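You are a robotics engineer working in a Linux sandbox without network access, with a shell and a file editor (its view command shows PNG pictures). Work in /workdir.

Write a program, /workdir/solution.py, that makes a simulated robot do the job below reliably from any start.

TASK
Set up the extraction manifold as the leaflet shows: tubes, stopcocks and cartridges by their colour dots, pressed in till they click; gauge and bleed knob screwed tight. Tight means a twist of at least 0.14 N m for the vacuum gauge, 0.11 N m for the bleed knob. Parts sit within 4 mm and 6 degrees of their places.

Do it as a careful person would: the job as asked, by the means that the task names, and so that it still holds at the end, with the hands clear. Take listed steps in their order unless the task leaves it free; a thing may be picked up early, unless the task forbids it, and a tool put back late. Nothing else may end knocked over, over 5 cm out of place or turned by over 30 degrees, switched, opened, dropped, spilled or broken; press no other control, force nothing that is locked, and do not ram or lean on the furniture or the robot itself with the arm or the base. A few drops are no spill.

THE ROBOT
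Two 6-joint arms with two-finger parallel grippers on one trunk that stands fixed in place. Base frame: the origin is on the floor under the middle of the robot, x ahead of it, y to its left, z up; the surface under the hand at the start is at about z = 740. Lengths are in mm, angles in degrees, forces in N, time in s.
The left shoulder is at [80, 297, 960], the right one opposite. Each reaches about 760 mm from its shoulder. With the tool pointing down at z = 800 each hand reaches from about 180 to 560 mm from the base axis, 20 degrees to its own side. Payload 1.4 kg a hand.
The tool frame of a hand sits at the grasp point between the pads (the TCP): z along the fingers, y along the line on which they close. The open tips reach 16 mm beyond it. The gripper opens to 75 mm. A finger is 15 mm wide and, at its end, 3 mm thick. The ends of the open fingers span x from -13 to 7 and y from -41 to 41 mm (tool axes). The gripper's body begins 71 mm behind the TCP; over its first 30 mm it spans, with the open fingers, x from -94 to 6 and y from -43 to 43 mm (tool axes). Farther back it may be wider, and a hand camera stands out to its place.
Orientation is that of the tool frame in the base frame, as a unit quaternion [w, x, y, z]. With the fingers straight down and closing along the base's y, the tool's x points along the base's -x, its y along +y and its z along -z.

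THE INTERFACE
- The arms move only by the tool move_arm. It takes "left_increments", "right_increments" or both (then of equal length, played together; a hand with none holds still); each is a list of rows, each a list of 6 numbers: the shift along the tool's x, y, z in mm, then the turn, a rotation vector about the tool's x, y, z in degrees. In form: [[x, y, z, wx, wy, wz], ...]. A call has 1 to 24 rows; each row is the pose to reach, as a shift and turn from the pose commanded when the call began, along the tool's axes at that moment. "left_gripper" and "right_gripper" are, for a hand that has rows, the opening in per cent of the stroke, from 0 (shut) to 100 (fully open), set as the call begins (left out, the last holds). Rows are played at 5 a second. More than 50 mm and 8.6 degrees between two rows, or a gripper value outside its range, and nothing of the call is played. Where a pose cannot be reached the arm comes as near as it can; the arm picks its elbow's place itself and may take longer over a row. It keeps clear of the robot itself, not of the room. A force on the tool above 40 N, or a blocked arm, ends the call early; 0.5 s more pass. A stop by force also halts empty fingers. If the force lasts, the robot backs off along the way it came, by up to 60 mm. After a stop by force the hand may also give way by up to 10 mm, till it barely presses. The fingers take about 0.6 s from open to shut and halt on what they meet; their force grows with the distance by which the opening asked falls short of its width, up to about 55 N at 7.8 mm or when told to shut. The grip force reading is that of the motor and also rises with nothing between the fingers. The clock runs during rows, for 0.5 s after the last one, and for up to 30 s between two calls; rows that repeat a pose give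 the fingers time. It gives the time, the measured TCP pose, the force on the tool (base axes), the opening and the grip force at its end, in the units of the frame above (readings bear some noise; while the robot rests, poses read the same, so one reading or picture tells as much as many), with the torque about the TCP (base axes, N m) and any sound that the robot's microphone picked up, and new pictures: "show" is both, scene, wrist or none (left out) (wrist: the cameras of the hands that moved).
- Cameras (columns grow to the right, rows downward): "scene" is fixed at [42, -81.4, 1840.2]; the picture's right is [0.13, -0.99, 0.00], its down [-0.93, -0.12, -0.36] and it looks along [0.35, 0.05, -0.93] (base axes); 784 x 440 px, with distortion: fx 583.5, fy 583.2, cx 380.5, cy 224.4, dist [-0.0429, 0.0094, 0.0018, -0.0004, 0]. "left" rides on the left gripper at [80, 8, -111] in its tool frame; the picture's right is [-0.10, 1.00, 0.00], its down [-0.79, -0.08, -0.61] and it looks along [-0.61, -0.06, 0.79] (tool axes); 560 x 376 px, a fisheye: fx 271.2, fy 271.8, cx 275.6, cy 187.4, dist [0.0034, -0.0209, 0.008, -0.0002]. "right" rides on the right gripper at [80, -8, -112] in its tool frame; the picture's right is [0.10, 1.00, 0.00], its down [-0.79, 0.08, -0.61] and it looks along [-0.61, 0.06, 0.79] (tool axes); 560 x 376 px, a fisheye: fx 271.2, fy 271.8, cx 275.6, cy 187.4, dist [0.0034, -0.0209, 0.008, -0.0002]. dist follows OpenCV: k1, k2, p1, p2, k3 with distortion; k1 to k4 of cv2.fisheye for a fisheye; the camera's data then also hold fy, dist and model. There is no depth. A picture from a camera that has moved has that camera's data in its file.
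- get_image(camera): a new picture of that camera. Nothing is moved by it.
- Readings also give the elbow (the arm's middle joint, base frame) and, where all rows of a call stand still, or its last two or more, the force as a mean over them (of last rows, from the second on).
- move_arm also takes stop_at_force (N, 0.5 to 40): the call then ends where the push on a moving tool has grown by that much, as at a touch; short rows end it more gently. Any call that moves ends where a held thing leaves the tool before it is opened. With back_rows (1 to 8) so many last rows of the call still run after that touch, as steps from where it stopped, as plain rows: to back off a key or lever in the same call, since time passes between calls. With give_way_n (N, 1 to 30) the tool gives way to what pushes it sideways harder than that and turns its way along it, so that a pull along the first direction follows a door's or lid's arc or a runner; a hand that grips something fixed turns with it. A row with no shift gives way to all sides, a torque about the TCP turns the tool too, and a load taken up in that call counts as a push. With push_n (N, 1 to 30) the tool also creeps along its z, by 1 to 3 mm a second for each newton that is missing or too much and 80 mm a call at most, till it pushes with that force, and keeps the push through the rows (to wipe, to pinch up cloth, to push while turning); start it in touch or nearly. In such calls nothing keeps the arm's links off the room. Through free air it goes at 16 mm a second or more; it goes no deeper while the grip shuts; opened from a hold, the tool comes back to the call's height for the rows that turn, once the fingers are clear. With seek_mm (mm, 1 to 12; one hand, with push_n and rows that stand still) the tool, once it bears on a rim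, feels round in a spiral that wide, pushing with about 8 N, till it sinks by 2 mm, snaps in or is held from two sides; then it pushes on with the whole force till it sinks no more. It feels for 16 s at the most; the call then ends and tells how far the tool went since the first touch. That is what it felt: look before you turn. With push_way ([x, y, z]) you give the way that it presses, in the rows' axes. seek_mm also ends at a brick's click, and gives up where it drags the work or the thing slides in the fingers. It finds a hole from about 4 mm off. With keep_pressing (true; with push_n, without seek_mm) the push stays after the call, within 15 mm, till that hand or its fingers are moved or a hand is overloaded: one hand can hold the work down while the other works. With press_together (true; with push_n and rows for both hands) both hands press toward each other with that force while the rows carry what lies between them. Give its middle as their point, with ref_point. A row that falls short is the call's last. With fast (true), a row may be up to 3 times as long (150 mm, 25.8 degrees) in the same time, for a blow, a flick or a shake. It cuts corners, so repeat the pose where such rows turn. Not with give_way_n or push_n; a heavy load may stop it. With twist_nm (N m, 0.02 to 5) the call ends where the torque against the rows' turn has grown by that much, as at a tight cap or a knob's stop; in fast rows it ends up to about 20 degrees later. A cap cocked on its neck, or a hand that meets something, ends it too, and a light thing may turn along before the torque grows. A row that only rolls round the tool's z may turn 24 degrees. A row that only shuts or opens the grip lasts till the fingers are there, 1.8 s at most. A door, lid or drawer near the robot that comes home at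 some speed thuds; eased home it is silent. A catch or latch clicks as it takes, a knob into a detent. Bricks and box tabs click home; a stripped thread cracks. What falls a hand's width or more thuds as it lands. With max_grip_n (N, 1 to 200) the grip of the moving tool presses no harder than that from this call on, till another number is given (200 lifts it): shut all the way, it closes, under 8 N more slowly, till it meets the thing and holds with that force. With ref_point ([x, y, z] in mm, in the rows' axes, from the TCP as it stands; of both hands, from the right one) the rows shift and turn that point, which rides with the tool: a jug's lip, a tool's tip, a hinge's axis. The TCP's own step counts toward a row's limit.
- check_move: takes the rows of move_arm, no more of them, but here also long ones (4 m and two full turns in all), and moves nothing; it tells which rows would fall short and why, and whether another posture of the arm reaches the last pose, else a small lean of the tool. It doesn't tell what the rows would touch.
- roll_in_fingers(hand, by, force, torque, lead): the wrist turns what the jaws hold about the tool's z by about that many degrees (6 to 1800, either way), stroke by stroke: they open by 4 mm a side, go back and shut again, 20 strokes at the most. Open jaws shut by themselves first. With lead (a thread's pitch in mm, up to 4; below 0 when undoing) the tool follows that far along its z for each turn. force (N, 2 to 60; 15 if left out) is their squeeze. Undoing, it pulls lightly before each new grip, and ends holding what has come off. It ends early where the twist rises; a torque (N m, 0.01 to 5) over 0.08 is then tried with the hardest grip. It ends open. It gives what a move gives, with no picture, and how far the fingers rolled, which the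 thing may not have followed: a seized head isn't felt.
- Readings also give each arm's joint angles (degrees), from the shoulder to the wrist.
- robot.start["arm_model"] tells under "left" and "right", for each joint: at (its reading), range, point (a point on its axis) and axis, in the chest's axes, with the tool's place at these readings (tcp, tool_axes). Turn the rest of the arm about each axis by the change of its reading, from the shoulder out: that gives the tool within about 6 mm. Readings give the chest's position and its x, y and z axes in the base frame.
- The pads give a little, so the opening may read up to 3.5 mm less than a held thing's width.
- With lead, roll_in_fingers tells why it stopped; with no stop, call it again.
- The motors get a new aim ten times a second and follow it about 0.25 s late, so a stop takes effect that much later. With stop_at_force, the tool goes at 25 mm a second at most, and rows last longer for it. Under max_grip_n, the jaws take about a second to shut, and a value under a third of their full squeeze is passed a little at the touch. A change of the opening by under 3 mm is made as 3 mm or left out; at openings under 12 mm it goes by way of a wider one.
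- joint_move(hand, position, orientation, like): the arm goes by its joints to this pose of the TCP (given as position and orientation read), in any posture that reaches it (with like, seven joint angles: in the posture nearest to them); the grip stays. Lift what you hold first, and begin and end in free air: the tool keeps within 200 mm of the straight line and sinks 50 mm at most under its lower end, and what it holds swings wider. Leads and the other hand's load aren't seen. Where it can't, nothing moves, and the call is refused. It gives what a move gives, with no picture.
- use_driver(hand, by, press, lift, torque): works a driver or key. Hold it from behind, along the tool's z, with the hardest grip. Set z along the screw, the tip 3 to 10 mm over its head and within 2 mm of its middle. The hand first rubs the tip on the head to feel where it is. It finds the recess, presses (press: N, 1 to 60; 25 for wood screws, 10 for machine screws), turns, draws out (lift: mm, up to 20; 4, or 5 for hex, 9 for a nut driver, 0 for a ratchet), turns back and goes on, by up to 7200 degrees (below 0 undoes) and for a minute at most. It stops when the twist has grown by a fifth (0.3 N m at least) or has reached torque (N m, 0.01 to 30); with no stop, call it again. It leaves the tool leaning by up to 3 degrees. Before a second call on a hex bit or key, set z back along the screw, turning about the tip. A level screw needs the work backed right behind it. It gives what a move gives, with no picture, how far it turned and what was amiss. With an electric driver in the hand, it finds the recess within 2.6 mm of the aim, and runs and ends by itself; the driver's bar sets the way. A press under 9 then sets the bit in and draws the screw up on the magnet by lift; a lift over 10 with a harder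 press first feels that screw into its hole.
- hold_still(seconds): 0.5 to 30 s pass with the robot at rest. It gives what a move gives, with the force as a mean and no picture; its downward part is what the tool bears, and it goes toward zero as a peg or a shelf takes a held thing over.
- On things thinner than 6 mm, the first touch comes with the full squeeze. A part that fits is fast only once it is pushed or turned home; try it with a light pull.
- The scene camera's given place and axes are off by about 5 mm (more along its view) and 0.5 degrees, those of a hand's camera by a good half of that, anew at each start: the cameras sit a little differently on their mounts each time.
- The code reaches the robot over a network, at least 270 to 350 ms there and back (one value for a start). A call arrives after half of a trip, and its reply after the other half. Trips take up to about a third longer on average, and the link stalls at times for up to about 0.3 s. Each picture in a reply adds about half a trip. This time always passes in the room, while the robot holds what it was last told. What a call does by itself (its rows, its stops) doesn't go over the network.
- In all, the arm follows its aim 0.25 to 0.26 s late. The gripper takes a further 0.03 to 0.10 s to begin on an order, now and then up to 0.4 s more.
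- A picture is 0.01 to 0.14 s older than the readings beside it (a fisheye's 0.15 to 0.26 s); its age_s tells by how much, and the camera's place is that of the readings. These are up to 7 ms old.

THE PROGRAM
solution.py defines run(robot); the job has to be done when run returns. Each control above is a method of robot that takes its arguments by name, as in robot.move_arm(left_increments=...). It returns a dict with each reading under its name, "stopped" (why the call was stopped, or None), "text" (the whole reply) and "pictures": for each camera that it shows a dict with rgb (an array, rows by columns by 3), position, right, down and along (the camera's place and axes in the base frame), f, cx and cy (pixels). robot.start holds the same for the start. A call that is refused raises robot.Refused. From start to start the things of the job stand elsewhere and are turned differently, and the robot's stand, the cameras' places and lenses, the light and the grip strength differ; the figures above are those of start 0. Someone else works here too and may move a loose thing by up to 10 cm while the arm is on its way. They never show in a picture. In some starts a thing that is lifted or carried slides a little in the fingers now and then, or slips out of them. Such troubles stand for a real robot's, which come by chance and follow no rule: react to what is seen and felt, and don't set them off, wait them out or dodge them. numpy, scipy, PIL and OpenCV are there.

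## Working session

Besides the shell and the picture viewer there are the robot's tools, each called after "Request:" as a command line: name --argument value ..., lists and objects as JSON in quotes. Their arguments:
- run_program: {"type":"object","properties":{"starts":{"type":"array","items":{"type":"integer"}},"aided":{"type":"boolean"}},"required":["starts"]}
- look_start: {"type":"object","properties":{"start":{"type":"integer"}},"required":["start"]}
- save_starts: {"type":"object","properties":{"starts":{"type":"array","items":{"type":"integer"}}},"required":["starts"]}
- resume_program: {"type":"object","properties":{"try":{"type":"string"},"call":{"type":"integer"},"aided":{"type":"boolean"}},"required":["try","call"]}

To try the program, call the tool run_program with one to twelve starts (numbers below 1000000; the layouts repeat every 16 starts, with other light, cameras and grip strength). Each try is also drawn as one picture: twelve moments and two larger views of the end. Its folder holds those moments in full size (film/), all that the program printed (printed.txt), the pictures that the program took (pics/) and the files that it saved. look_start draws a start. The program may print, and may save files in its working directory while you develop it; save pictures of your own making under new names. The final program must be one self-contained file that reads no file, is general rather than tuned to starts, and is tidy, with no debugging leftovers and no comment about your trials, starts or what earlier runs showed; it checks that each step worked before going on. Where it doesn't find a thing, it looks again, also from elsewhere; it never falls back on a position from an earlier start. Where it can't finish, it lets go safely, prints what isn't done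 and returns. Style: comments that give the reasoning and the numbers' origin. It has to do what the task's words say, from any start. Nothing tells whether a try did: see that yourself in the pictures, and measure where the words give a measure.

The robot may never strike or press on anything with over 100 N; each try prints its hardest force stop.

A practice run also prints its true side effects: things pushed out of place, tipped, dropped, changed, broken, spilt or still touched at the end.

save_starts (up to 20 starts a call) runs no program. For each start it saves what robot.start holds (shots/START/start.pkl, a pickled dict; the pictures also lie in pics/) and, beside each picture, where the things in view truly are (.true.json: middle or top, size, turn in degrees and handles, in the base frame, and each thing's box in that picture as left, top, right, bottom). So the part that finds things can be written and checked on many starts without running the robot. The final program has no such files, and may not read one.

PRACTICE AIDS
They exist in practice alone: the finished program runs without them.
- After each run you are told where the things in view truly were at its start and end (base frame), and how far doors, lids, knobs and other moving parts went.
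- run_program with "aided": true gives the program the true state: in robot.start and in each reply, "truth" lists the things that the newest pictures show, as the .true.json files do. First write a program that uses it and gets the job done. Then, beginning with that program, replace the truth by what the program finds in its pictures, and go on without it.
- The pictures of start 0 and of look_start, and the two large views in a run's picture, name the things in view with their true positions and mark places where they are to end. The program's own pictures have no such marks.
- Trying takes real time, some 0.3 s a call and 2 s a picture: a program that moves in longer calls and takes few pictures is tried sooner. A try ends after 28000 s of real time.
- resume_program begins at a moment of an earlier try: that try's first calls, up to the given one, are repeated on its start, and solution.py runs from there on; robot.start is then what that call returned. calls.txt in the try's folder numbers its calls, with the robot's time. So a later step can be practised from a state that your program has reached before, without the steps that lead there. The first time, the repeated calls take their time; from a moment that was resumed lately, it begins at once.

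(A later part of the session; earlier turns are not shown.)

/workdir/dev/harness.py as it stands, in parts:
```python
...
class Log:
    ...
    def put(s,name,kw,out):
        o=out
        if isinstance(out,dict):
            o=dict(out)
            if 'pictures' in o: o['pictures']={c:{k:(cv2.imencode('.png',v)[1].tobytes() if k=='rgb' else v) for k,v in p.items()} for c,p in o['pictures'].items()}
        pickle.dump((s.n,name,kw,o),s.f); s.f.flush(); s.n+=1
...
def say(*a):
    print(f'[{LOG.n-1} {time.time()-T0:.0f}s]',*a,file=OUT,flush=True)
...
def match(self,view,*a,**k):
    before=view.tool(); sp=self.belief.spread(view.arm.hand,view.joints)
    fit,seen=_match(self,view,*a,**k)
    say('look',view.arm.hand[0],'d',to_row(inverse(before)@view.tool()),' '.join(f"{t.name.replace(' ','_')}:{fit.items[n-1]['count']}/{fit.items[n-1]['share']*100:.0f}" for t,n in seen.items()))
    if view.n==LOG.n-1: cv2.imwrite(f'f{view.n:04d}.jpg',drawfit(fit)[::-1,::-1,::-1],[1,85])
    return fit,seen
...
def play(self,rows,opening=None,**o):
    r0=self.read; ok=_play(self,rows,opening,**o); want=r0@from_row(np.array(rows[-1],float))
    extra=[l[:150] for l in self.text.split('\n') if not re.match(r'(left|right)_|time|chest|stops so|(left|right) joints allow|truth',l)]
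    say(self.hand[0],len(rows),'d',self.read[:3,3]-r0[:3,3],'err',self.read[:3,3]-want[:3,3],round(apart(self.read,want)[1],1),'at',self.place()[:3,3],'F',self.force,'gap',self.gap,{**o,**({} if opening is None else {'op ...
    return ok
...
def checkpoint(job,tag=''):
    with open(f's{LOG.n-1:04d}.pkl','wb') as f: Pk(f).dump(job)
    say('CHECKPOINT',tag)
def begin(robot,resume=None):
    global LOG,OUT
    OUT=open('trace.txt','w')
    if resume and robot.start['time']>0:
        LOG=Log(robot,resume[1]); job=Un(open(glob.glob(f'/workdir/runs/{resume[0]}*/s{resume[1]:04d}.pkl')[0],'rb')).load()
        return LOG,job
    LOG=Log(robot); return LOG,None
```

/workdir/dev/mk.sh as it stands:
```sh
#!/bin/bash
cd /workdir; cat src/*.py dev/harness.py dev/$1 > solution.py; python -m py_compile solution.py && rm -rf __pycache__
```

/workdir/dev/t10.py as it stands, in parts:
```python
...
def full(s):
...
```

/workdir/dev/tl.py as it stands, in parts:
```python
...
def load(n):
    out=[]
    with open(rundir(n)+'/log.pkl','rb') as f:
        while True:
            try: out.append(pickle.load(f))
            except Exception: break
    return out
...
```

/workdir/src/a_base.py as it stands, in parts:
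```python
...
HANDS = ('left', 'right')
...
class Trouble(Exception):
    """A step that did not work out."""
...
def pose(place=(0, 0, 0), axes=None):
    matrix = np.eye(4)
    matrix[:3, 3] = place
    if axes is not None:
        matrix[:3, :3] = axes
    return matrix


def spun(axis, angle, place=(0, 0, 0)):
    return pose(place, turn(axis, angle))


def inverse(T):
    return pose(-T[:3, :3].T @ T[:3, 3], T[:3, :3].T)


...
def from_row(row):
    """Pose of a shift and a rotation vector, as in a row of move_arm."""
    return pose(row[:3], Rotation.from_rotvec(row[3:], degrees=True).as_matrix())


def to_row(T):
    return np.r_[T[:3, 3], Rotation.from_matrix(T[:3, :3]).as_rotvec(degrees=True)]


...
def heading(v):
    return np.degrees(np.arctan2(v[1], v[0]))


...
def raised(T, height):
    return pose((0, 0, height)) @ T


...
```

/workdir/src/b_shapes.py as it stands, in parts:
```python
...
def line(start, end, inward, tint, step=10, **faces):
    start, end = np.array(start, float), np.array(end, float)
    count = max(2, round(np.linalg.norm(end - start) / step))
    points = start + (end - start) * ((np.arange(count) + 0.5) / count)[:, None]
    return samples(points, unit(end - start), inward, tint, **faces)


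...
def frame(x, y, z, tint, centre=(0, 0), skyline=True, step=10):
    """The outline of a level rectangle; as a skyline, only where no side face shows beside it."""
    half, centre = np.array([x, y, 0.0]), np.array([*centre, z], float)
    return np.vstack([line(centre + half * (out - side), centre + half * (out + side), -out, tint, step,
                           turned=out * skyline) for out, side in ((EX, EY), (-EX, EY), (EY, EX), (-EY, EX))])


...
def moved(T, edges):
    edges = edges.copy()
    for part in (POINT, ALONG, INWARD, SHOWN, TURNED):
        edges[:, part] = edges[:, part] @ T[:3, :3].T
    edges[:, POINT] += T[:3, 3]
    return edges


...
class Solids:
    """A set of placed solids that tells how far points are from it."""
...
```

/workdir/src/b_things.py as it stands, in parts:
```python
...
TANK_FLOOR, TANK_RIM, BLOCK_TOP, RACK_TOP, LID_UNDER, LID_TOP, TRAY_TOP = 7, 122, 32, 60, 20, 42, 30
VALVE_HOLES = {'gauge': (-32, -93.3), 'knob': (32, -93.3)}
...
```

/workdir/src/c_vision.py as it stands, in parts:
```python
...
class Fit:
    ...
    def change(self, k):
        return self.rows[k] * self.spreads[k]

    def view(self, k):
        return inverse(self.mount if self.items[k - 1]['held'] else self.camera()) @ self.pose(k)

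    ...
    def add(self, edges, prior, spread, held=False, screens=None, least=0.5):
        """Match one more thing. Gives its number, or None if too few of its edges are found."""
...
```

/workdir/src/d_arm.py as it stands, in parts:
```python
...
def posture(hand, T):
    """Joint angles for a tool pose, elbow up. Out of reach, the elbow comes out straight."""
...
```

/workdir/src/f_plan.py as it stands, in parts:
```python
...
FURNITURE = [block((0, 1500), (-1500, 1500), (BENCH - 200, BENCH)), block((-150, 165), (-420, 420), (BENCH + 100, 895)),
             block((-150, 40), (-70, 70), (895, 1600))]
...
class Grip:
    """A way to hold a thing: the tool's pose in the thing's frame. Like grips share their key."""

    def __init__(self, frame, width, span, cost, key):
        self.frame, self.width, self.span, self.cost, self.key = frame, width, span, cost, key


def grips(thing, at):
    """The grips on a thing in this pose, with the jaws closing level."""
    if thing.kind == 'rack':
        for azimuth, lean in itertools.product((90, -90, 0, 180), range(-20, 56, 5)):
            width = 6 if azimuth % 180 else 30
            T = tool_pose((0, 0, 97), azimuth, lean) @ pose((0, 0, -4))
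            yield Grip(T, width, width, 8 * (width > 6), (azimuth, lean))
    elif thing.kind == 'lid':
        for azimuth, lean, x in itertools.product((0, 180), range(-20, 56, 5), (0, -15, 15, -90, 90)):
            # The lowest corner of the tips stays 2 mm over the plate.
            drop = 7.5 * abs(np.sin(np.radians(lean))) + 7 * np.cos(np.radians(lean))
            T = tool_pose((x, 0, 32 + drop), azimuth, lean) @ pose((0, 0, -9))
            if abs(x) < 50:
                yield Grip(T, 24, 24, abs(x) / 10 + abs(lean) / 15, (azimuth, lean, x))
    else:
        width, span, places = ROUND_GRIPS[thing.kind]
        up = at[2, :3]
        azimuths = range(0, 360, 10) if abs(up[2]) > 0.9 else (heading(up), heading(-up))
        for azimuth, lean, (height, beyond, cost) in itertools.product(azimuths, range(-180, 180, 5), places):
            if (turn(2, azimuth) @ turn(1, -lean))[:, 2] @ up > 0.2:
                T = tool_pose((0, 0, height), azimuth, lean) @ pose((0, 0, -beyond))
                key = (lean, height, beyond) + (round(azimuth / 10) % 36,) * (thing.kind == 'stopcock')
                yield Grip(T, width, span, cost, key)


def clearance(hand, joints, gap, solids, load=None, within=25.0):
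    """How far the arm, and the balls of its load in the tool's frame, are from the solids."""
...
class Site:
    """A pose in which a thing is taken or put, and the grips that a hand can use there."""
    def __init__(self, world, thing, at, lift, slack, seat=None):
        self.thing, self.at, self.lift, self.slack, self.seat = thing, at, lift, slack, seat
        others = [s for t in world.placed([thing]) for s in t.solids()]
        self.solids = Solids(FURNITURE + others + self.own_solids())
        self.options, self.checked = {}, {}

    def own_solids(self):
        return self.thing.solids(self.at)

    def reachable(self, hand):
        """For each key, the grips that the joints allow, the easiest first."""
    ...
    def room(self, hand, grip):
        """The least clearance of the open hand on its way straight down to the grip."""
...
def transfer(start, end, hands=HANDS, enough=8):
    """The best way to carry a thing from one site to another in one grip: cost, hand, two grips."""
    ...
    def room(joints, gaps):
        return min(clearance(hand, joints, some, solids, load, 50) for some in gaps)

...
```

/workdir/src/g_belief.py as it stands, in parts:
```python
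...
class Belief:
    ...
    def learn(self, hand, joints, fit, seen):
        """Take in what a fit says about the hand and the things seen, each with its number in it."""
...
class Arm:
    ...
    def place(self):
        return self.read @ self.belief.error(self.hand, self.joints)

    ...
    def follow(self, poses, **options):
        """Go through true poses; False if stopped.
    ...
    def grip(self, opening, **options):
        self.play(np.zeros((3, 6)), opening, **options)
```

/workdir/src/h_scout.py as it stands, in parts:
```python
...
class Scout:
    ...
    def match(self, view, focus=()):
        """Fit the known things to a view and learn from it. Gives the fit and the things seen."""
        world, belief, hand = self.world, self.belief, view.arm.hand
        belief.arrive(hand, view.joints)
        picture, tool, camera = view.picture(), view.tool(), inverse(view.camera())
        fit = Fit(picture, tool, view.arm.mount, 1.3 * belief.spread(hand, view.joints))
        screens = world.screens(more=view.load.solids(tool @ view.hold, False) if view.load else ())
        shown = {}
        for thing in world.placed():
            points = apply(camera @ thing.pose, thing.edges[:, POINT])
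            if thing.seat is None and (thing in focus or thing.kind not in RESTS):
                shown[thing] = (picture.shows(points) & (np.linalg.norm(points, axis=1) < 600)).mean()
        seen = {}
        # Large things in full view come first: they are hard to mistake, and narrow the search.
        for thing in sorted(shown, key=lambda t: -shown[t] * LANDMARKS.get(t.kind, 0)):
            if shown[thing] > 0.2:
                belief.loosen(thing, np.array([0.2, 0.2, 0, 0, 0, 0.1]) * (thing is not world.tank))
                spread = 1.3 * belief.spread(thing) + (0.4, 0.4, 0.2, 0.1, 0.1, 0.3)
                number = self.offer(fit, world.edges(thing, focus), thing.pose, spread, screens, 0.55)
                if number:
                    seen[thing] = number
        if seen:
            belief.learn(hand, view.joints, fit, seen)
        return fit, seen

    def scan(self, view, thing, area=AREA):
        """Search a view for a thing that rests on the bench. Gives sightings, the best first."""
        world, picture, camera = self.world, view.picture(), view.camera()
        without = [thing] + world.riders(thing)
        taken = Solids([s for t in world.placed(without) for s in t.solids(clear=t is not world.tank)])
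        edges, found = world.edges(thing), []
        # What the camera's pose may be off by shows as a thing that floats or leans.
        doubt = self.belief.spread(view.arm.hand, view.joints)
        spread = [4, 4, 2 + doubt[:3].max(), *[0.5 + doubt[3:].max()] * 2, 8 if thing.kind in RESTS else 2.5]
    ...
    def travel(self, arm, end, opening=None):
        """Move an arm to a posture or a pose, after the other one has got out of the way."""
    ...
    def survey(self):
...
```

```bash
cd /workdir && python - <<'E'
p='/workdir/src/h_scout.py'; s=open(p).read()
s=s.replace('''        if seen:
            belief.learn(hand, view.joints, fit, seen)
        return fit, seen
''','''        if seen:
            belief.learn(hand, view.joints, fit, seen)
        if view.load:
            # Between flat pads a thing can only slide along them and swing about the closing line.
            pads = pose((0, 0, 8))
            number = fit.add(moved(inverse(pads) @ view.hold, view.load.edges), pads, (1.2, 0.5, 1.2, 1, 2, 1),
                             held=True, screens=screens)
            if number:
                seen[view.load] = number
                view.arm.hold = fit.pose(number) @ inverse(pads) @ view.hold
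        return fit, seen
''')
open(p,'w').write(s)
p='/workdir/dev/harness.py'; s=open(p).read()
s=s.replace('''for t,n in seen.items()))
''','''for t,n in seen.items()),*(['HELD',fit.change(seen[view.load])] if view.load in seen else ['HELD?',fit.last['count'],round(fit.last['share'],2)] if view.load else []))
''')
open(p,'w').write(s)
E
cat > src/i_hands.py <<'E'
# ---------------------------------------------------------------- taking and placing

class Handler(Scout):
    """Takes things and puts them down, each time aiming from a picture taken just before."""

    def take(self, arm, site, grip):
        thing = site.thing
        self.travel(arm, raised(thing.pose @ grip.frame, site.lift), grip.span + 2 * site.slack)
        self.match(arm.view(), [thing])
        arm.line(raised(thing.pose @ grip.frame, site.lift / 2), 5)
        arm.line(thing.pose @ grip.frame, 4, stop_at_force=10)
        hold = inverse(arm.place()) @ thing.pose
        arm.grip(0)
        arm.load, arm.hold, thing.holder, thing.seat = thing, squared(hold, grip), arm, None
        arm.line(raised(arm.place(), site.lift))

    def hover(self, arm, goal, height):
        self.travel(arm, raised(goal, height) @ inverse(arm.hold))
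        self.match(arm.view())

    def lower(self, arm, goal, height, step=3, **options):
        return arm.line(raised(goal, height) @ inverse(arm.hold), step, **options)

    def height(self, arm, goal):
        """How far the thing in the hand is off its goal, in the goal's axes."""
        return to_row(inverse(goal) @ arm.place() @ arm.hold)

    def shift(self, arm, way, count=1, **options):
        step = arm.read[:3, :3].T @ way
        return arm.play([np.r_[step * (k + 1) / count, 0, 0, 0] for k in range(count)], **options)

    def release(self, arm, opening, lift):
        thing = arm.load
        self.world.put(thing, arm.place() @ arm.hold)
        arm.grip(opening)
        arm.load = thing.holder = None
        arm.line(raised(arm.place(), lift))


def squared(hold, grip):
    """The pads bring a thing into the middle and square it to themselves; the rest stays."""
    row = to_row(hold @ grip.frame)
    return from_row(row * (1, 0, 1, 0, 1, 0)) @ inverse(grip.frame)
E
cat > dev/x2.py <<'E'
def run(robot):
    robot,job=begin(robot)
    job=Handler(robot); w=job.world
    try:
        job.survey()
        checkpoint(job)
        for t in job.world.things: say(t.name,None if t.pose is None else (t.pose[:3,3],t.pose[:3,2],round(heading(t.pose[:,0]),1)))
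        t=w.gauge; seat=lambda:w.tank.pose@pose((*VALVE_HOLES[t.kind],BLOCK_TOP))
        a=Site(w,t,t.pose,30,7); b=Site(w,t,raised(seat(),-9),30,5); c,h,g1,g2=transfer(a,b); say(c,h,g1.key,heading(-(b.at@g2.frame)[:,0])); arm=job.arms[h]
        job.take(arm,a,g1); goal=lambda:seat()@g2.frame@inverse(g1.frame)
        job.hover(arm,goal(),15); checkpoint(job)
        job.lower(arm,goal(),8); job.lower(arm,goal(),3); say(job.height(arm,goal())); job.match(arm.view())
        job.lower(arm,goal(),-12,1,stop_at_force=6); say(job.height(arm,goal())); job.match(arm.view()); checkpoint(job)
    except Exception: traceback.print_exc(file=sys.stdout)
E
dev/mk.sh x2.py
```

```text
(no output)
```

Request:
run_program --starts '[1]'

```text
start 1: the program ran to its end; ended at 174 s after 73 calls; force stops 0; side effects: spe gauge is still touched; picture: runs/011_start1/film.png
truly, at the start (base frame, mm): manifold rack middle [404.0, -276.0, 794.0], turned 4.0 degrees; manifold lid middle [564.0, -378.0, 761.0], turned -172.0 degrees; red collection tube middle [377.0, 203.0, 794.0], turned -95.0 degrees; yellow collection tube middle [369.0, 119.0, 794.0], turned -95.0 degrees; green collection tube middle [385.0, 286.0, 794.0], turned -95.0 degrees; blue collection tube middle [373.0, 161.0, 794.0], turned -95.0 degrees; purple collection tube middle [381.0, 245.0, 794.0], turned -95.0 degrees; red stopcock middle [275.0, 170.0, 779.0], turned -95.0 degrees; red extraction cartridge middle [334.0, 249.0, 781.0], turned -95.0 degrees; yellow stopcock middle [287.0, 296.0, 779.0], turned -95.0 degrees; yellow extraction cartridge middle [326.0, 166.0, 781.0], turned -95.0 degrees; green stopcock middle [271.0, 129.0, 779.0], turned -95.0 degrees;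 green extraction cartridge middle [330.0, 207.0, 781.0], turned -95.0 degrees; blue stopcock middle [283.0, 254.0, 779.0], turned -95.0 degrees; blue extraction cartridge middle [322.0, 124.0, 781.0], turned -95.0 degrees; purple stopcock middle [279.0, 212.0, 779.0], turned -95.0 degrees
truly, at the end (base frame, mm): manifold rack middle [404.0, -276.0, 794.0], turned 4.0 degrees; manifold lid middle [564.0, -378.0, 761.0], turned -172.0 degrees; red collection tube middle [377.0, 203.0, 794.0], turned -95.0 degrees; yellow collection tube middle [369.0, 119.0, 794.0], turned -95.0 degrees; green collection tube middle [385.0, 286.0, 794.0], turned -95.0 degrees; blue collection tube middle [373.0, 161.0, 794.0], turned -95.0 degrees; purple collection tube middle [381.0, 245.0, 794.0], turned -95.0 degrees; red stopcock middle [275.0, 170.0, 779.0], turned -95.0 degrees; red extraction cartridge middle [334.0, 249.0, 781.0], turned -95.0 degrees; yellow stopcock middle [287.0, 296.0, 779.0], turned -95.0 degrees; yellow extraction cartridge middle [326.0, 166.0, 781.0], turned -95.0 degrees; green stopcock middle [271.0, 129.0, 779.0], turned -95.0 degrees; green extraction cartridge middle [330.0, 207.0, 781.0], turned -95.0 degrees; blue stopcock middle [283.0, 254.0, 779.0], turned -95.0 degrees; blue extraction cartridge middle [322.0, 124.0, 781.0], turned -95.0 degrees; purple stopcock middle [279.0, 212.0, 779.0], turned -95.0 degrees
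```

```bash
cd /workdir && cut -c1-230 $(ls -d runs/* | tail -1)/trace.txt | awk -F'[[ ]' '$2>46'
```

```text
[47 116s] l 22 d [  14.4 -357.6  -41.8] err [0.8 1.  0.2] 0.3 at [287.8 201.  933.8] F [ 0.3 -0.5 -0.3] gap 75.1 {'open': 75.0}
[48 117s] look l d [ 1.  -1.1 -0.8  0.3  0.1  0.2] tray:206/94 tank:106/92 rack:106/93 stand:77/99 leaflet:31/84
[48 119s] scan gauge 4 27/84@370,-475^1 15/94@606,-344^-1 8/49@342,-149^1
[48 120s] scan gauge 6 35/83@370,-474^1 17/58@405,-505^-0 11/50@395,-512^-0
[49 125s] l 22 d [-17.1 357.5  39.1] err [-1.3 -1.1 -0.7] 0.3 at [274.6 556.3 976. ] F [ 0.7 -0.8  0.2] gap 75.1 
[50 127s] r 10 d [  64.1  101.5 -123.1] err [0.8 0.3 1.8] 0.6 at [ 341.1 -457.2  855.8] F [-0.1 -0.4  1. ] gap 75.1 {'open': 75.0}
[51 128s] look r d [-1.1  1.   0.  -0.5  0.  -0. ] rack:88/80 lid:132/100
[51 128s] scan gauge 51 38/86@370,-476^1
[51 128s] found gauge in 51 42 0.86 [ 370.2 -475.4  740.1] [-0.  0.  1.] -0.2
[51 128s] look r d [-0.2  0.  -0.1 -0.1  0.1 -0. ] rack:87/80 lid:131/99 gauge:42/84
[51 128s] scan knob 4 21/100@349,-396^1 14/61@359,-396^-1 6/52@374,-397^0
[52 130s] r 6 d [-25.   70.4  -1.9] err [ 1.1 -0.6 -0.6] 0.2 at [ 318.  -386.2  853.4] F [ 0.3 -1.1 -0.2] gap 75.1 {'open': 75.0}
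[53 131s] look r d [ 0.3  0.2  0.2  0.2 -0.  -0. ] rack:88/81 lid:101/94 tank:44/83 leaflet:26/96
[53 131s] scan knob 53 25/100@350,-397^1 9/60@375,-404^0 6/50@373,-408^0
[53 131s] found knob in 53 25 1.0 [ 349.8 -396.6  740. ] [-0.  0.  1.] 1.3
[53 131s] look r d [ 0.1  0.2 -0.   0.  -0.   0. ] rack:88/81 lid:101/94 tank:41/77 leaflet:25/96 knob:23/100
[53 131s] scan purple cartridge 26 41/91@371,362^0 41/91@374,363^0 10/51@323,459^0
[54 134s] r 12 d [ -43.1 -167.7  122.5] err [-0.9  2.8 -0.4] 0.5 at [ 275.1 -554.7  976.3] F [-0.5  0.5  0.3] gap 75.1 
[55 137s] l 12 d [  54.2 -171.4 -120.6] err [1.1 0.5 0.2] 0.3 at [324.9 384.9 854.2] F [ 0.4  0.4 -0.4] gap 75.1 {'open': 75.0}
[56 138s] look l d [-1.4 -0.4  0.2  0.1 -0.1 -0.1] tray:246/89 leaflet:27/79
[56 138s] scan purple cartridge 56 43/96@371,363^0 6/46@329,462^0 6/46@321,459^0
[56 138s] found purple cartridge in 56 44 0.96 [370.2 362.6 747.3] [-0.4  0.9  0. ] 114.7
[56 138s] look l d [-0.1  0.   0.   0.  -0.   0. ] tray:245/89 leaflet:27/79 purple_cartridge:44/96
[56 138s] CHECKPOINT 
[56 138s] tank (array([408.3, -89.4, 740.7]), array([-0.,  0.,  1.]), np.float64(-86.0))
[56 138s] rack (array([ 407. , -276. ,  740.8]), array([-0.,  0.,  1.]), np.float64(4.4))
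[56 138s] lid (array([ 567.7, -378.6,  739.2]), array([ 0., -0.,  1.]), np.float64(-171.5))
[56 138s] leaflet (array([586.4, -92.9, 739.7]), array([ 0., -0.,  1.]), np.float64(-85.5))
[56 138s] tray (array([328.2, 185.6, 739.8]), array([-0., -0.,  1.]), np.float64(-95.2))
[56 138s] stand (array([ 241.8, -286.3,  739.9]), array([-0.,  0.,  1.]), np.float64(-86.0))
[56 138s] gauge (array([ 370.1, -475.4,  740.1]), array([-0.,  0.,  1.]), np.float64(-6.4))
[56 138s] knob (array([ 349.6, -396.5,  740. ]), array([-0.,  0.,  1.]), np.float64(1.3))
[56 138s] plug (array([270.9,  85.3, 761.7]), array([-0., -0.,  1.]), np.float64(-95.2))
[56 138s] red tube (array([378. , 202.1, 743.8]), array([-0., -0.,  1.]), np.float64(-95.2))
[56 138s] yellow tube (array([370.3, 118.5, 743.7]), array([-0., -0.,  1.]), np.float64(-95.2))
[56 138s] green tube (array([385.6, 285.8, 743.9]), array([-0., -0.,  1.]), np.float64(-95.2))
[56 138s] blue tube (array([374.1, 160.3, 743.8]), array([-0., -0.,  1.]), np.float64(-95.2))
[56 138s] purple tube (array([381.8, 243.9, 743.9]), array([-0., -0.,  1.]), np.float64(-95.2))
[56 138s] red cartridge (array([334. , 248.3, 743.9]), array([-0., -0.,  1.]), np.float64(-95.2))
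[56 138s] yellow cartridge (array([326.3, 164.6, 743.8]), array([-0., -0.,  1.]), np.float64(-95.2))
[56 138s] green cartridge (array([330.2, 206.5, 743.8]), array([-0., -0.,  1.]), np.float64(-95.2))
[56 138s] blue cartridge (array([322.5, 122.8, 743.7]), array([-0., -0.,  1.]), np.float64(-95.2))
[56 138s] purple cartridge (array([370.2, 362.6, 747.3]), array([-0.4,  0.9,  0. ]), np.float64(114.7))
[56 138s] red stopcock (array([278.5, 169. , 761.7]), array([-0., -0.,  1.]), np.float64(-95.2))
[56 138s] yellow stopcock (array([290. , 294.4, 761.9]), array([-0., -0.,  1.]), np.float64(-95.2))
[56 138s] green stopcock (array([274.7, 127.1, 761.7]), array([-0., -0.,  1.]), np.float64(-95.2))
[56 138s] blue stopcock (array([286.1, 252.6, 761.8]), array([-0., -0.,  1.]), np.float64(-95.2))
[56 138s] purple stopcock (array([282.3, 210.8, 761.8]), array([-0., -0.,  1.]), np.float64(-95.2))
[56 139s] 6.015685304819291 right (-15, 29, 4) 124.00471391652279
[57 142s] l 12 d [-52.9 171.6 119.9] err [ 0.2 -0.5 -0.9] 0.2 at [276.2 556.9 975.8] F [ 0.1 -0.2 -0.6] gap 75.1 
[58 145s] r 14 d [  95.6   77.1 -170.3] err [-0.8 -0.2  1.3] 0.3 at [ 370.2 -476.1  804.2] F [-1.1  1.4  0.4] gap 56.0 {'open': 56.0}
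[59 146s] look r d [-3.4 -1.7 -0.7  0.2 -0.5  0. ] lid:160/95 rack:80/84 leaflet:15/65 gauge:26/60
[60 147s] r 4 d [ -1.7   4.7 -15.8] err [0.7 0.8 0.4] 0.3 at [ 371.  -474.5  788.4] F [ 1.3 -0.8  0.9] gap 56.0 
[61 149s] r 4 d [ -1.5  -0.9 -16.3] err [-0.9 -0.1 -0.9] 0.1 at [ 369.6 -475.5  772.1] F [-1.3 -0.1  0.3] gap 56.0 {'stop_at_force': 10}
[62 150s] r 3 d [-0.3 -0.4 -0.1] err [-0.3 -0.4 -0.1] 0.1 at [ 369.3 -475.9  772. ] F [ 1.3 -1.1  2. ] gap 40.9 {'open': 0.0}
[63 152s] r 4 d [ 0.5 -0.5 27.6] err [ 0.5 -0.4 -2.4] 0.3 at [ 369.8 -476.3  799.6] F [ 1.7 -0.6 -1.4] gap 40.9 
[64 157s] r 7 d [ 22.2 -12.3 111.6] err [ 2.4 -0.9  1.1] 0.3 at [ 391.7 -487.9  911.5] F [-1.7  1.  -0.6] gap 40.9 
[65 164s] r 24 d [-34.9 371.2  27.5] err [-3.1  0.9  0.8] 0.7 at [ 353.  -112.6  937.3] F [ 1.3  0.2 -0.1] gap 40.9 
[66 167s] r 8 d [-39.6  50.6   2.1] err [ 0.2  0.8 -0.4] 0.2 at [312.9 -62.6 939.2] F [ 1.   1.2 -0.7] gap 40.9 
[67 170s] r 7 d [  -0.7   -0.4 -117.6] err [-0.5 -1.2  2.1] 0.3 at [312.3 -64.5 821.7] F [-0.2 -0.2 -0.4] gap 40.9 
[68 171s] look r d [ 0.1  0.2  3.5 -0.3 -0.2  0.1] tank:92/100 tray:202/67 stand:37/92 gauge:15/75 HELD [-0.5  0.1  0.4  0.1  1.1 -0. ]
[68 171s] CHECKPOINT 
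[69 173s] r 2 d [ 1.8 -0.1 -6. ] err [ 1.1 -1.4 -0.7] 0.7 at [314.1 -65.  812.5] F [ 0.1  0.  -0.6] gap 40.9 
[70 174s] r 2 d [-0.6  2.6 -4.3] err [0.5 1.1 0. ] 0.3 at [313.5 -62.5 808.2] F [-0.6  0.2 -0.6] gap 40.9 
[70 174s] [ 0.4 -1.2  3.  -0.1 -0.3 -0.1]
[71 176s] look r d [ 0.4  0.   0.2 -0.   0.  -0. ] tank:86/98 tray:175/64 stand:35/97 gauge:15/75 HELD [-0.3  0.2  0.4  0.1  0.2 -0. ]
[72 180s] r 15 d [-1.2 -1.7 -9.1] err [-0.6 -0.5  5.7] 0.1 at [312.6 -64.1 799.3] F [-1.7  0.6  0.9] gap 40.9 {'stop_at_force': 6} stopped in row 11 (right hand): the force on the tool changed by as much as was asked; the commande
[72 180s] [ 0.2  0.7 -6.2 -0.  -0.  -0.1]
[73 181s] look r d [ 0.8 -0.5  0.  -0.1  0.   0.1] tank:81/98 tray:154/63 stand:34/97 gauge:19/90 HELD [-0.5  0.1  0.4  0.   0.3 -0. ]
[73 181s] CHECKPOINT 
```

```bash
cd /workdir/dev && cat > mo.py <<'E'
import sys,glob,cv2,numpy as np
# mo.py run cols scale n1 n2 ... : montage of overlay pictures (r prefix = raw)
d=sorted(glob.glob(f'/workdir/runs/{sys.argv[1]}*'))[-1]; cols=int(sys.argv[2]); crop=sys.argv[3]; ims=[]
for a in sys.argv[4:]:
    if a[0]=='r':
        im=cv2.imread(sorted(glob.glob(f'{d}/pics/{int(a[1:]):03d}_*.png'))[0]); im=cv2.resize(im[::-1,::-1] if im.shape[1]==560 else im,(1120,752),interpolation=cv2.INTER_CUBIC)
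    else: im=cv2.imread(f'{d}/f{int(a):04d}.jpg')
    im=im[260:752,280:840].copy() if crop=='c' else cv2.resize(im,None,fx=float(crop),fy=float(crop),interpolation=cv2.INTER_AREA)
    cv2.putText(im,a,(4,18),0,.6,(0,255,255),2); ims.append(im)
while len(ims)%cols: ims.append(0*ims[0])
cv2.imwrite('/workdir/v/a.png',np.vstack([np.hstack(ims[i:i+cols]) for i in range(0,len(ims),cols)]))
E
python mo.py 011 2 0.7 51 59 68 73
```

```text
(no output)
```

View /workdir/v/a.png

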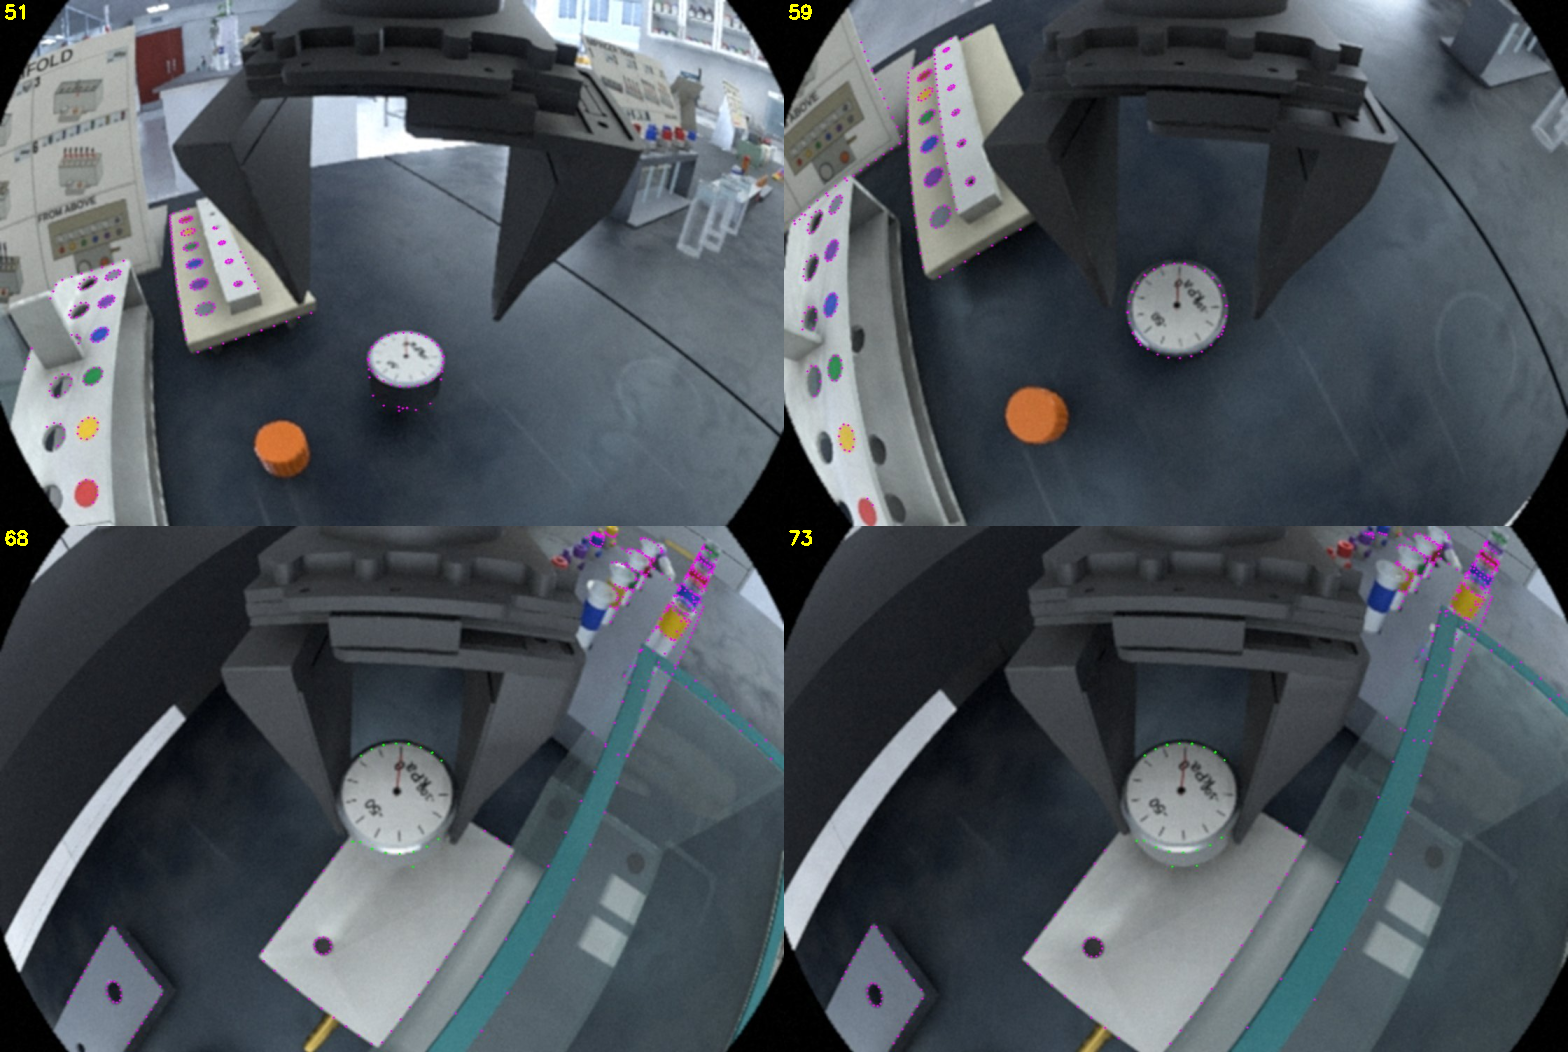

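```bash
cd /workdir && cat >> src/f_plan.py <<'E'


def best_stroke(site):
    """The hand and grips that turn a round thing farthest: hand, grip at the start, angle."""
    ranked = []
    for hand in HANDS:
        for key, entries in site.reachable(hand).items():
            if key[0] % 10 == 0 and -20 <= key[0] <= 60 and entries[0][1].cost == 0:
                free = {grip.azimuth: (cost, grip) for cost, grip in entries if cost < 6 and clearance(
                    hand, posture(hand, site.at @ grip.frame), grip.span + 2 * site.slack, site.others, within=5) > 4}
                for azimuth, (_, grip) in free.items():
                    run = list(itertools.takewhile(free.__contains__, ((azimuth - 10 * k) % 360 for k in range(16))))
                    ranked.append((10 * len(run) - 10 - 6 * max(free[a][0] for a in run), hand, grip, 10 * len(run) - 10))
    for _, hand, grip, angle in sorted(ranked, key=lambda entry: -entry[0]):
        if angle >= 20 and site.room(hand, grip) > 2:
            return hand, grip, angle
    raise Trouble(f'no hand can turn the {site.thing.name}')
E
python - <<'E'
p='/workdir/src/f_plan.py'; s=open(p).read()
s=s.replace('''    def __init__(self, frame, width, span, cost, key):
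        self.frame, self.width, self.span, self.cost, self.key = frame, width, span, cost, key
''','''    def __init__(self, frame, width, span, cost, key, azimuth=0):
        self.frame, self.width, self.span, self.cost, self.key = frame, width, span, cost, key
        self.azimuth = azimuth
''').replace("yield Grip(T, width, span, cost, key)","yield Grip(T, width, span, cost, key, azimuth)")
s=s.replace("        self.solids = Solids(FURNITURE + others + self.own_solids())\n","        self.others = Solids(FURNITURE + others)\n        self.solids = Solids(FURNITURE + others + self.own_solids())\n")
open(p,'w').write(s)
E
cat > dev/t13.py <<'E'
from t10 import *
for s in range(16):
    w=full(s); out=[]
    for t in (w.gauge,w.knob):
        t.pose=w.tank.pose@pose((*VALVE_HOLES[t.kind],BLOCK_TOP-9))
        try: h,g,a=best_stroke(Site(w,t,t.pose,30,4)); out.append((h[0],g.key[0],g.azimuth,a))
        except Trouble: out.append(None)
    print(s,out,end='; ')
E
cd dev; time python t13.py
```

```text
0 [('r', 60, 160, 110), None]; 1 [('r', 50, 150, 100), ('l', 0, 320, 40)]; 2 [('l', 60, 120, 100), None]; 3 [('r', 50, 150, 110), None]; 4 [('l', 50, 140, 110), None]; 5 [('r', 50, 150, 90), ('l', 0, 330, 40)]; 6 [('r', 50, 150, 110), None]; 7 [('r', 50, 150, 100), None]; 8 [('r', 50, 150, 120), None]; 9 [('r', 60, 160, 110), None]; 10 [('l', 50, 140, 110), None]; 11 [('r', 50, 150, 110), None]; 12 [('r', 50, 150, 110), None]; 13 [('l', 60, 120, 100), ('l', 0, 330, 40)]; 14 [('r', 60, 160, 120), None]; 15 [('r', 50, 150, 40), None]; 
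real	0m24.705s
user	0m24.752s
sys	0m0.060s
```

```bash
cd /workdir && cat > dev/x3.py <<'E'
def run(robot):
    robot,job=begin(robot,('011',73)); w=job.world; t=w.gauge; arm=job.arms['right']
    try:
        job.release(arm,54,30)
        t.pose=w.tank.pose@pose((*VALVE_HOLES[t.kind],BLOCK_TOP-6)); t.seat=w.tank
        site=Site(w,t,t.pose,30,4); h,g,ang=best_stroke(site); arm=job.arms[h]; say(h,g.key,g.azimuth,ang)
        job.travel(arm,raised(t.pose@g.frame,30),52); job.match(arm.view())
        arm.line(raised(t.pose@g.frame,12),5); arm.line(t.pose@g.frame,4,stop_at_force=10); checkpoint(job)
        for k in range(8):
            job.match(arm.view())
            arm.grip(0,max_grip_n=12); say('grip',robot.last[h+'_finger_force'],robot.last[h+'_ft_torque'])
            for part in range(2):
                ok=arm.follow([t.pose@spun(2,-a)@g.frame for a in np.arange(5,ang/2+1,5)+part*ang/2],twist_nm=0.15)
                say('torque',np.array(robot.last[h+'_ft_torque'])*100,job.height(type('A',(),dict(place=arm.place,hold=inverse(g.frame))),t.pose))
                if not ok: break
            job.match(arm.view())
            arm.grip(52); now=to_row(inverse(t.pose)@arm.place()@inverse(g.frame))[5]
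            arm.follow([t.pose@spun(2,a)@g.frame for a in np.linspace(now,0,int(-now/7)+2)[1:]])
            checkpoint(job)
    except Exception: traceback.print_exc(file=sys.stdout)
E
dev/mk.sh x3.py; cat > dev/tr.sh <<'E'
#!/bin/bash
# tr.sh from to [run] : lines of the newest trace
d=$(ls -d /workdir/runs/${3}* | tail -1); awk -F'[[ ]' -v a=${1:-0} -v b=${2:-99999} '$2>=a && $2<=b' $d/trace.txt | sed -e 's/ the force on the tool changed by as much.*/ TOUCH/' -e 's/  */ /g' -e 's/\[ /[/g' -e 's/ \]/]/g' -e "s/'//g" | cut -c1-${W:-260}
E
chmod +x dev/tr.sh
```

```text
(no output)
```

Request:
resume_program --try "011_start1" --call 73

```text
start 1: the program ran to its end; ended at 275 s after 63 calls; force stops 0; side effects: none; picture: runs/012_start1/film.png
truly, at the start (base frame, mm): manifold rack middle [404.0, -276.0, 794.0], turned 4.0 degrees; manifold lid middle [564.0, -378.0, 761.0], turned -172.0 degrees; red collection tube middle [377.0, 203.0, 794.0], turned -95.0 degrees; yellow collection tube middle [369.0, 119.0, 794.0], turned -95.0 degrees; green collection tube middle [385.0, 286.0, 794.0], turned -95.0 degrees; blue collection tube middle [373.0, 161.0, 794.0], turned -95.0 degrees; purple collection tube middle [381.0, 245.0, 794.0], turned -95.0 degrees; red stopcock middle [275.0, 170.0, 779.0], turned -95.0 degrees; red extraction cartridge middle [334.0, 249.0, 781.0], turned -95.0 degrees; yellow stopcock middle [287.0, 296.0, 779.0], turned -95.0 degrees; yellow extraction cartridge middle [326.0, 166.0, 781.0], turned -95.0 degrees; green stopcock middle [271.0, 129.0, 779.0], turned -95.0 degrees; green extraction cartridge middle [330.0, 207.0, 781.0], turned -95.0 degrees; blue stopcock middle [283.0, 254.0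, 779.0], turned -95.0 degrees; blue extraction cartridge middle [322.0, 124.0, 781.0], turned -95.0 degrees; purple stopcock middle [279.0, 212.0, 779.0], turned -95.0 degrees
truly, at the end (base frame, mm): manifold rack middle [404.0, -276.0, 794.0], turned 4.0 degrees; manifold lid middle [564.0, -378.0, 761.0], turned -172.0 degrees; red collection tube middle [377.0, 203.0, 794.0], turned -95.0 degrees; yellow collection tube middle [369.0, 119.0, 794.0], turned -95.0 degrees; green collection tube middle [385.0, 286.0, 794.0], turned -95.0 degrees; blue collection tube middle [373.0, 161.0, 794.0], turned -95.0 degrees; purple collection tube middle [381.0, 245.0, 794.0], turned -95.0 degrees; red stopcock middle [275.0, 170.0, 779.0], turned -95.0 degrees; red extraction cartridge middle [334.0, 249.0, 781.0], turned -95.0 degrees; yellow stopcock middle [287.0, 296.0, 779.0], turned -95.0 degrees; yellow extraction cartridge middle [326.0, 166.0, 781.0], turned -95.0 degrees; green stopcock middle [271.0, 129.0, 779.0], turned -95.0 degrees; green extraction cartridge middle [330.0, 207.0, 781.0], turned -95.0 degrees; blue stopcock middle [283.0, 254.0, 779.0], turned -95.0 degrees; blue extraction cartridge middle [322.0, 124.0, 781.0], turned -95.0 degrees; purple stopcock middle [279.0, 212.0, 779.0], turned -95.0 degrees
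```

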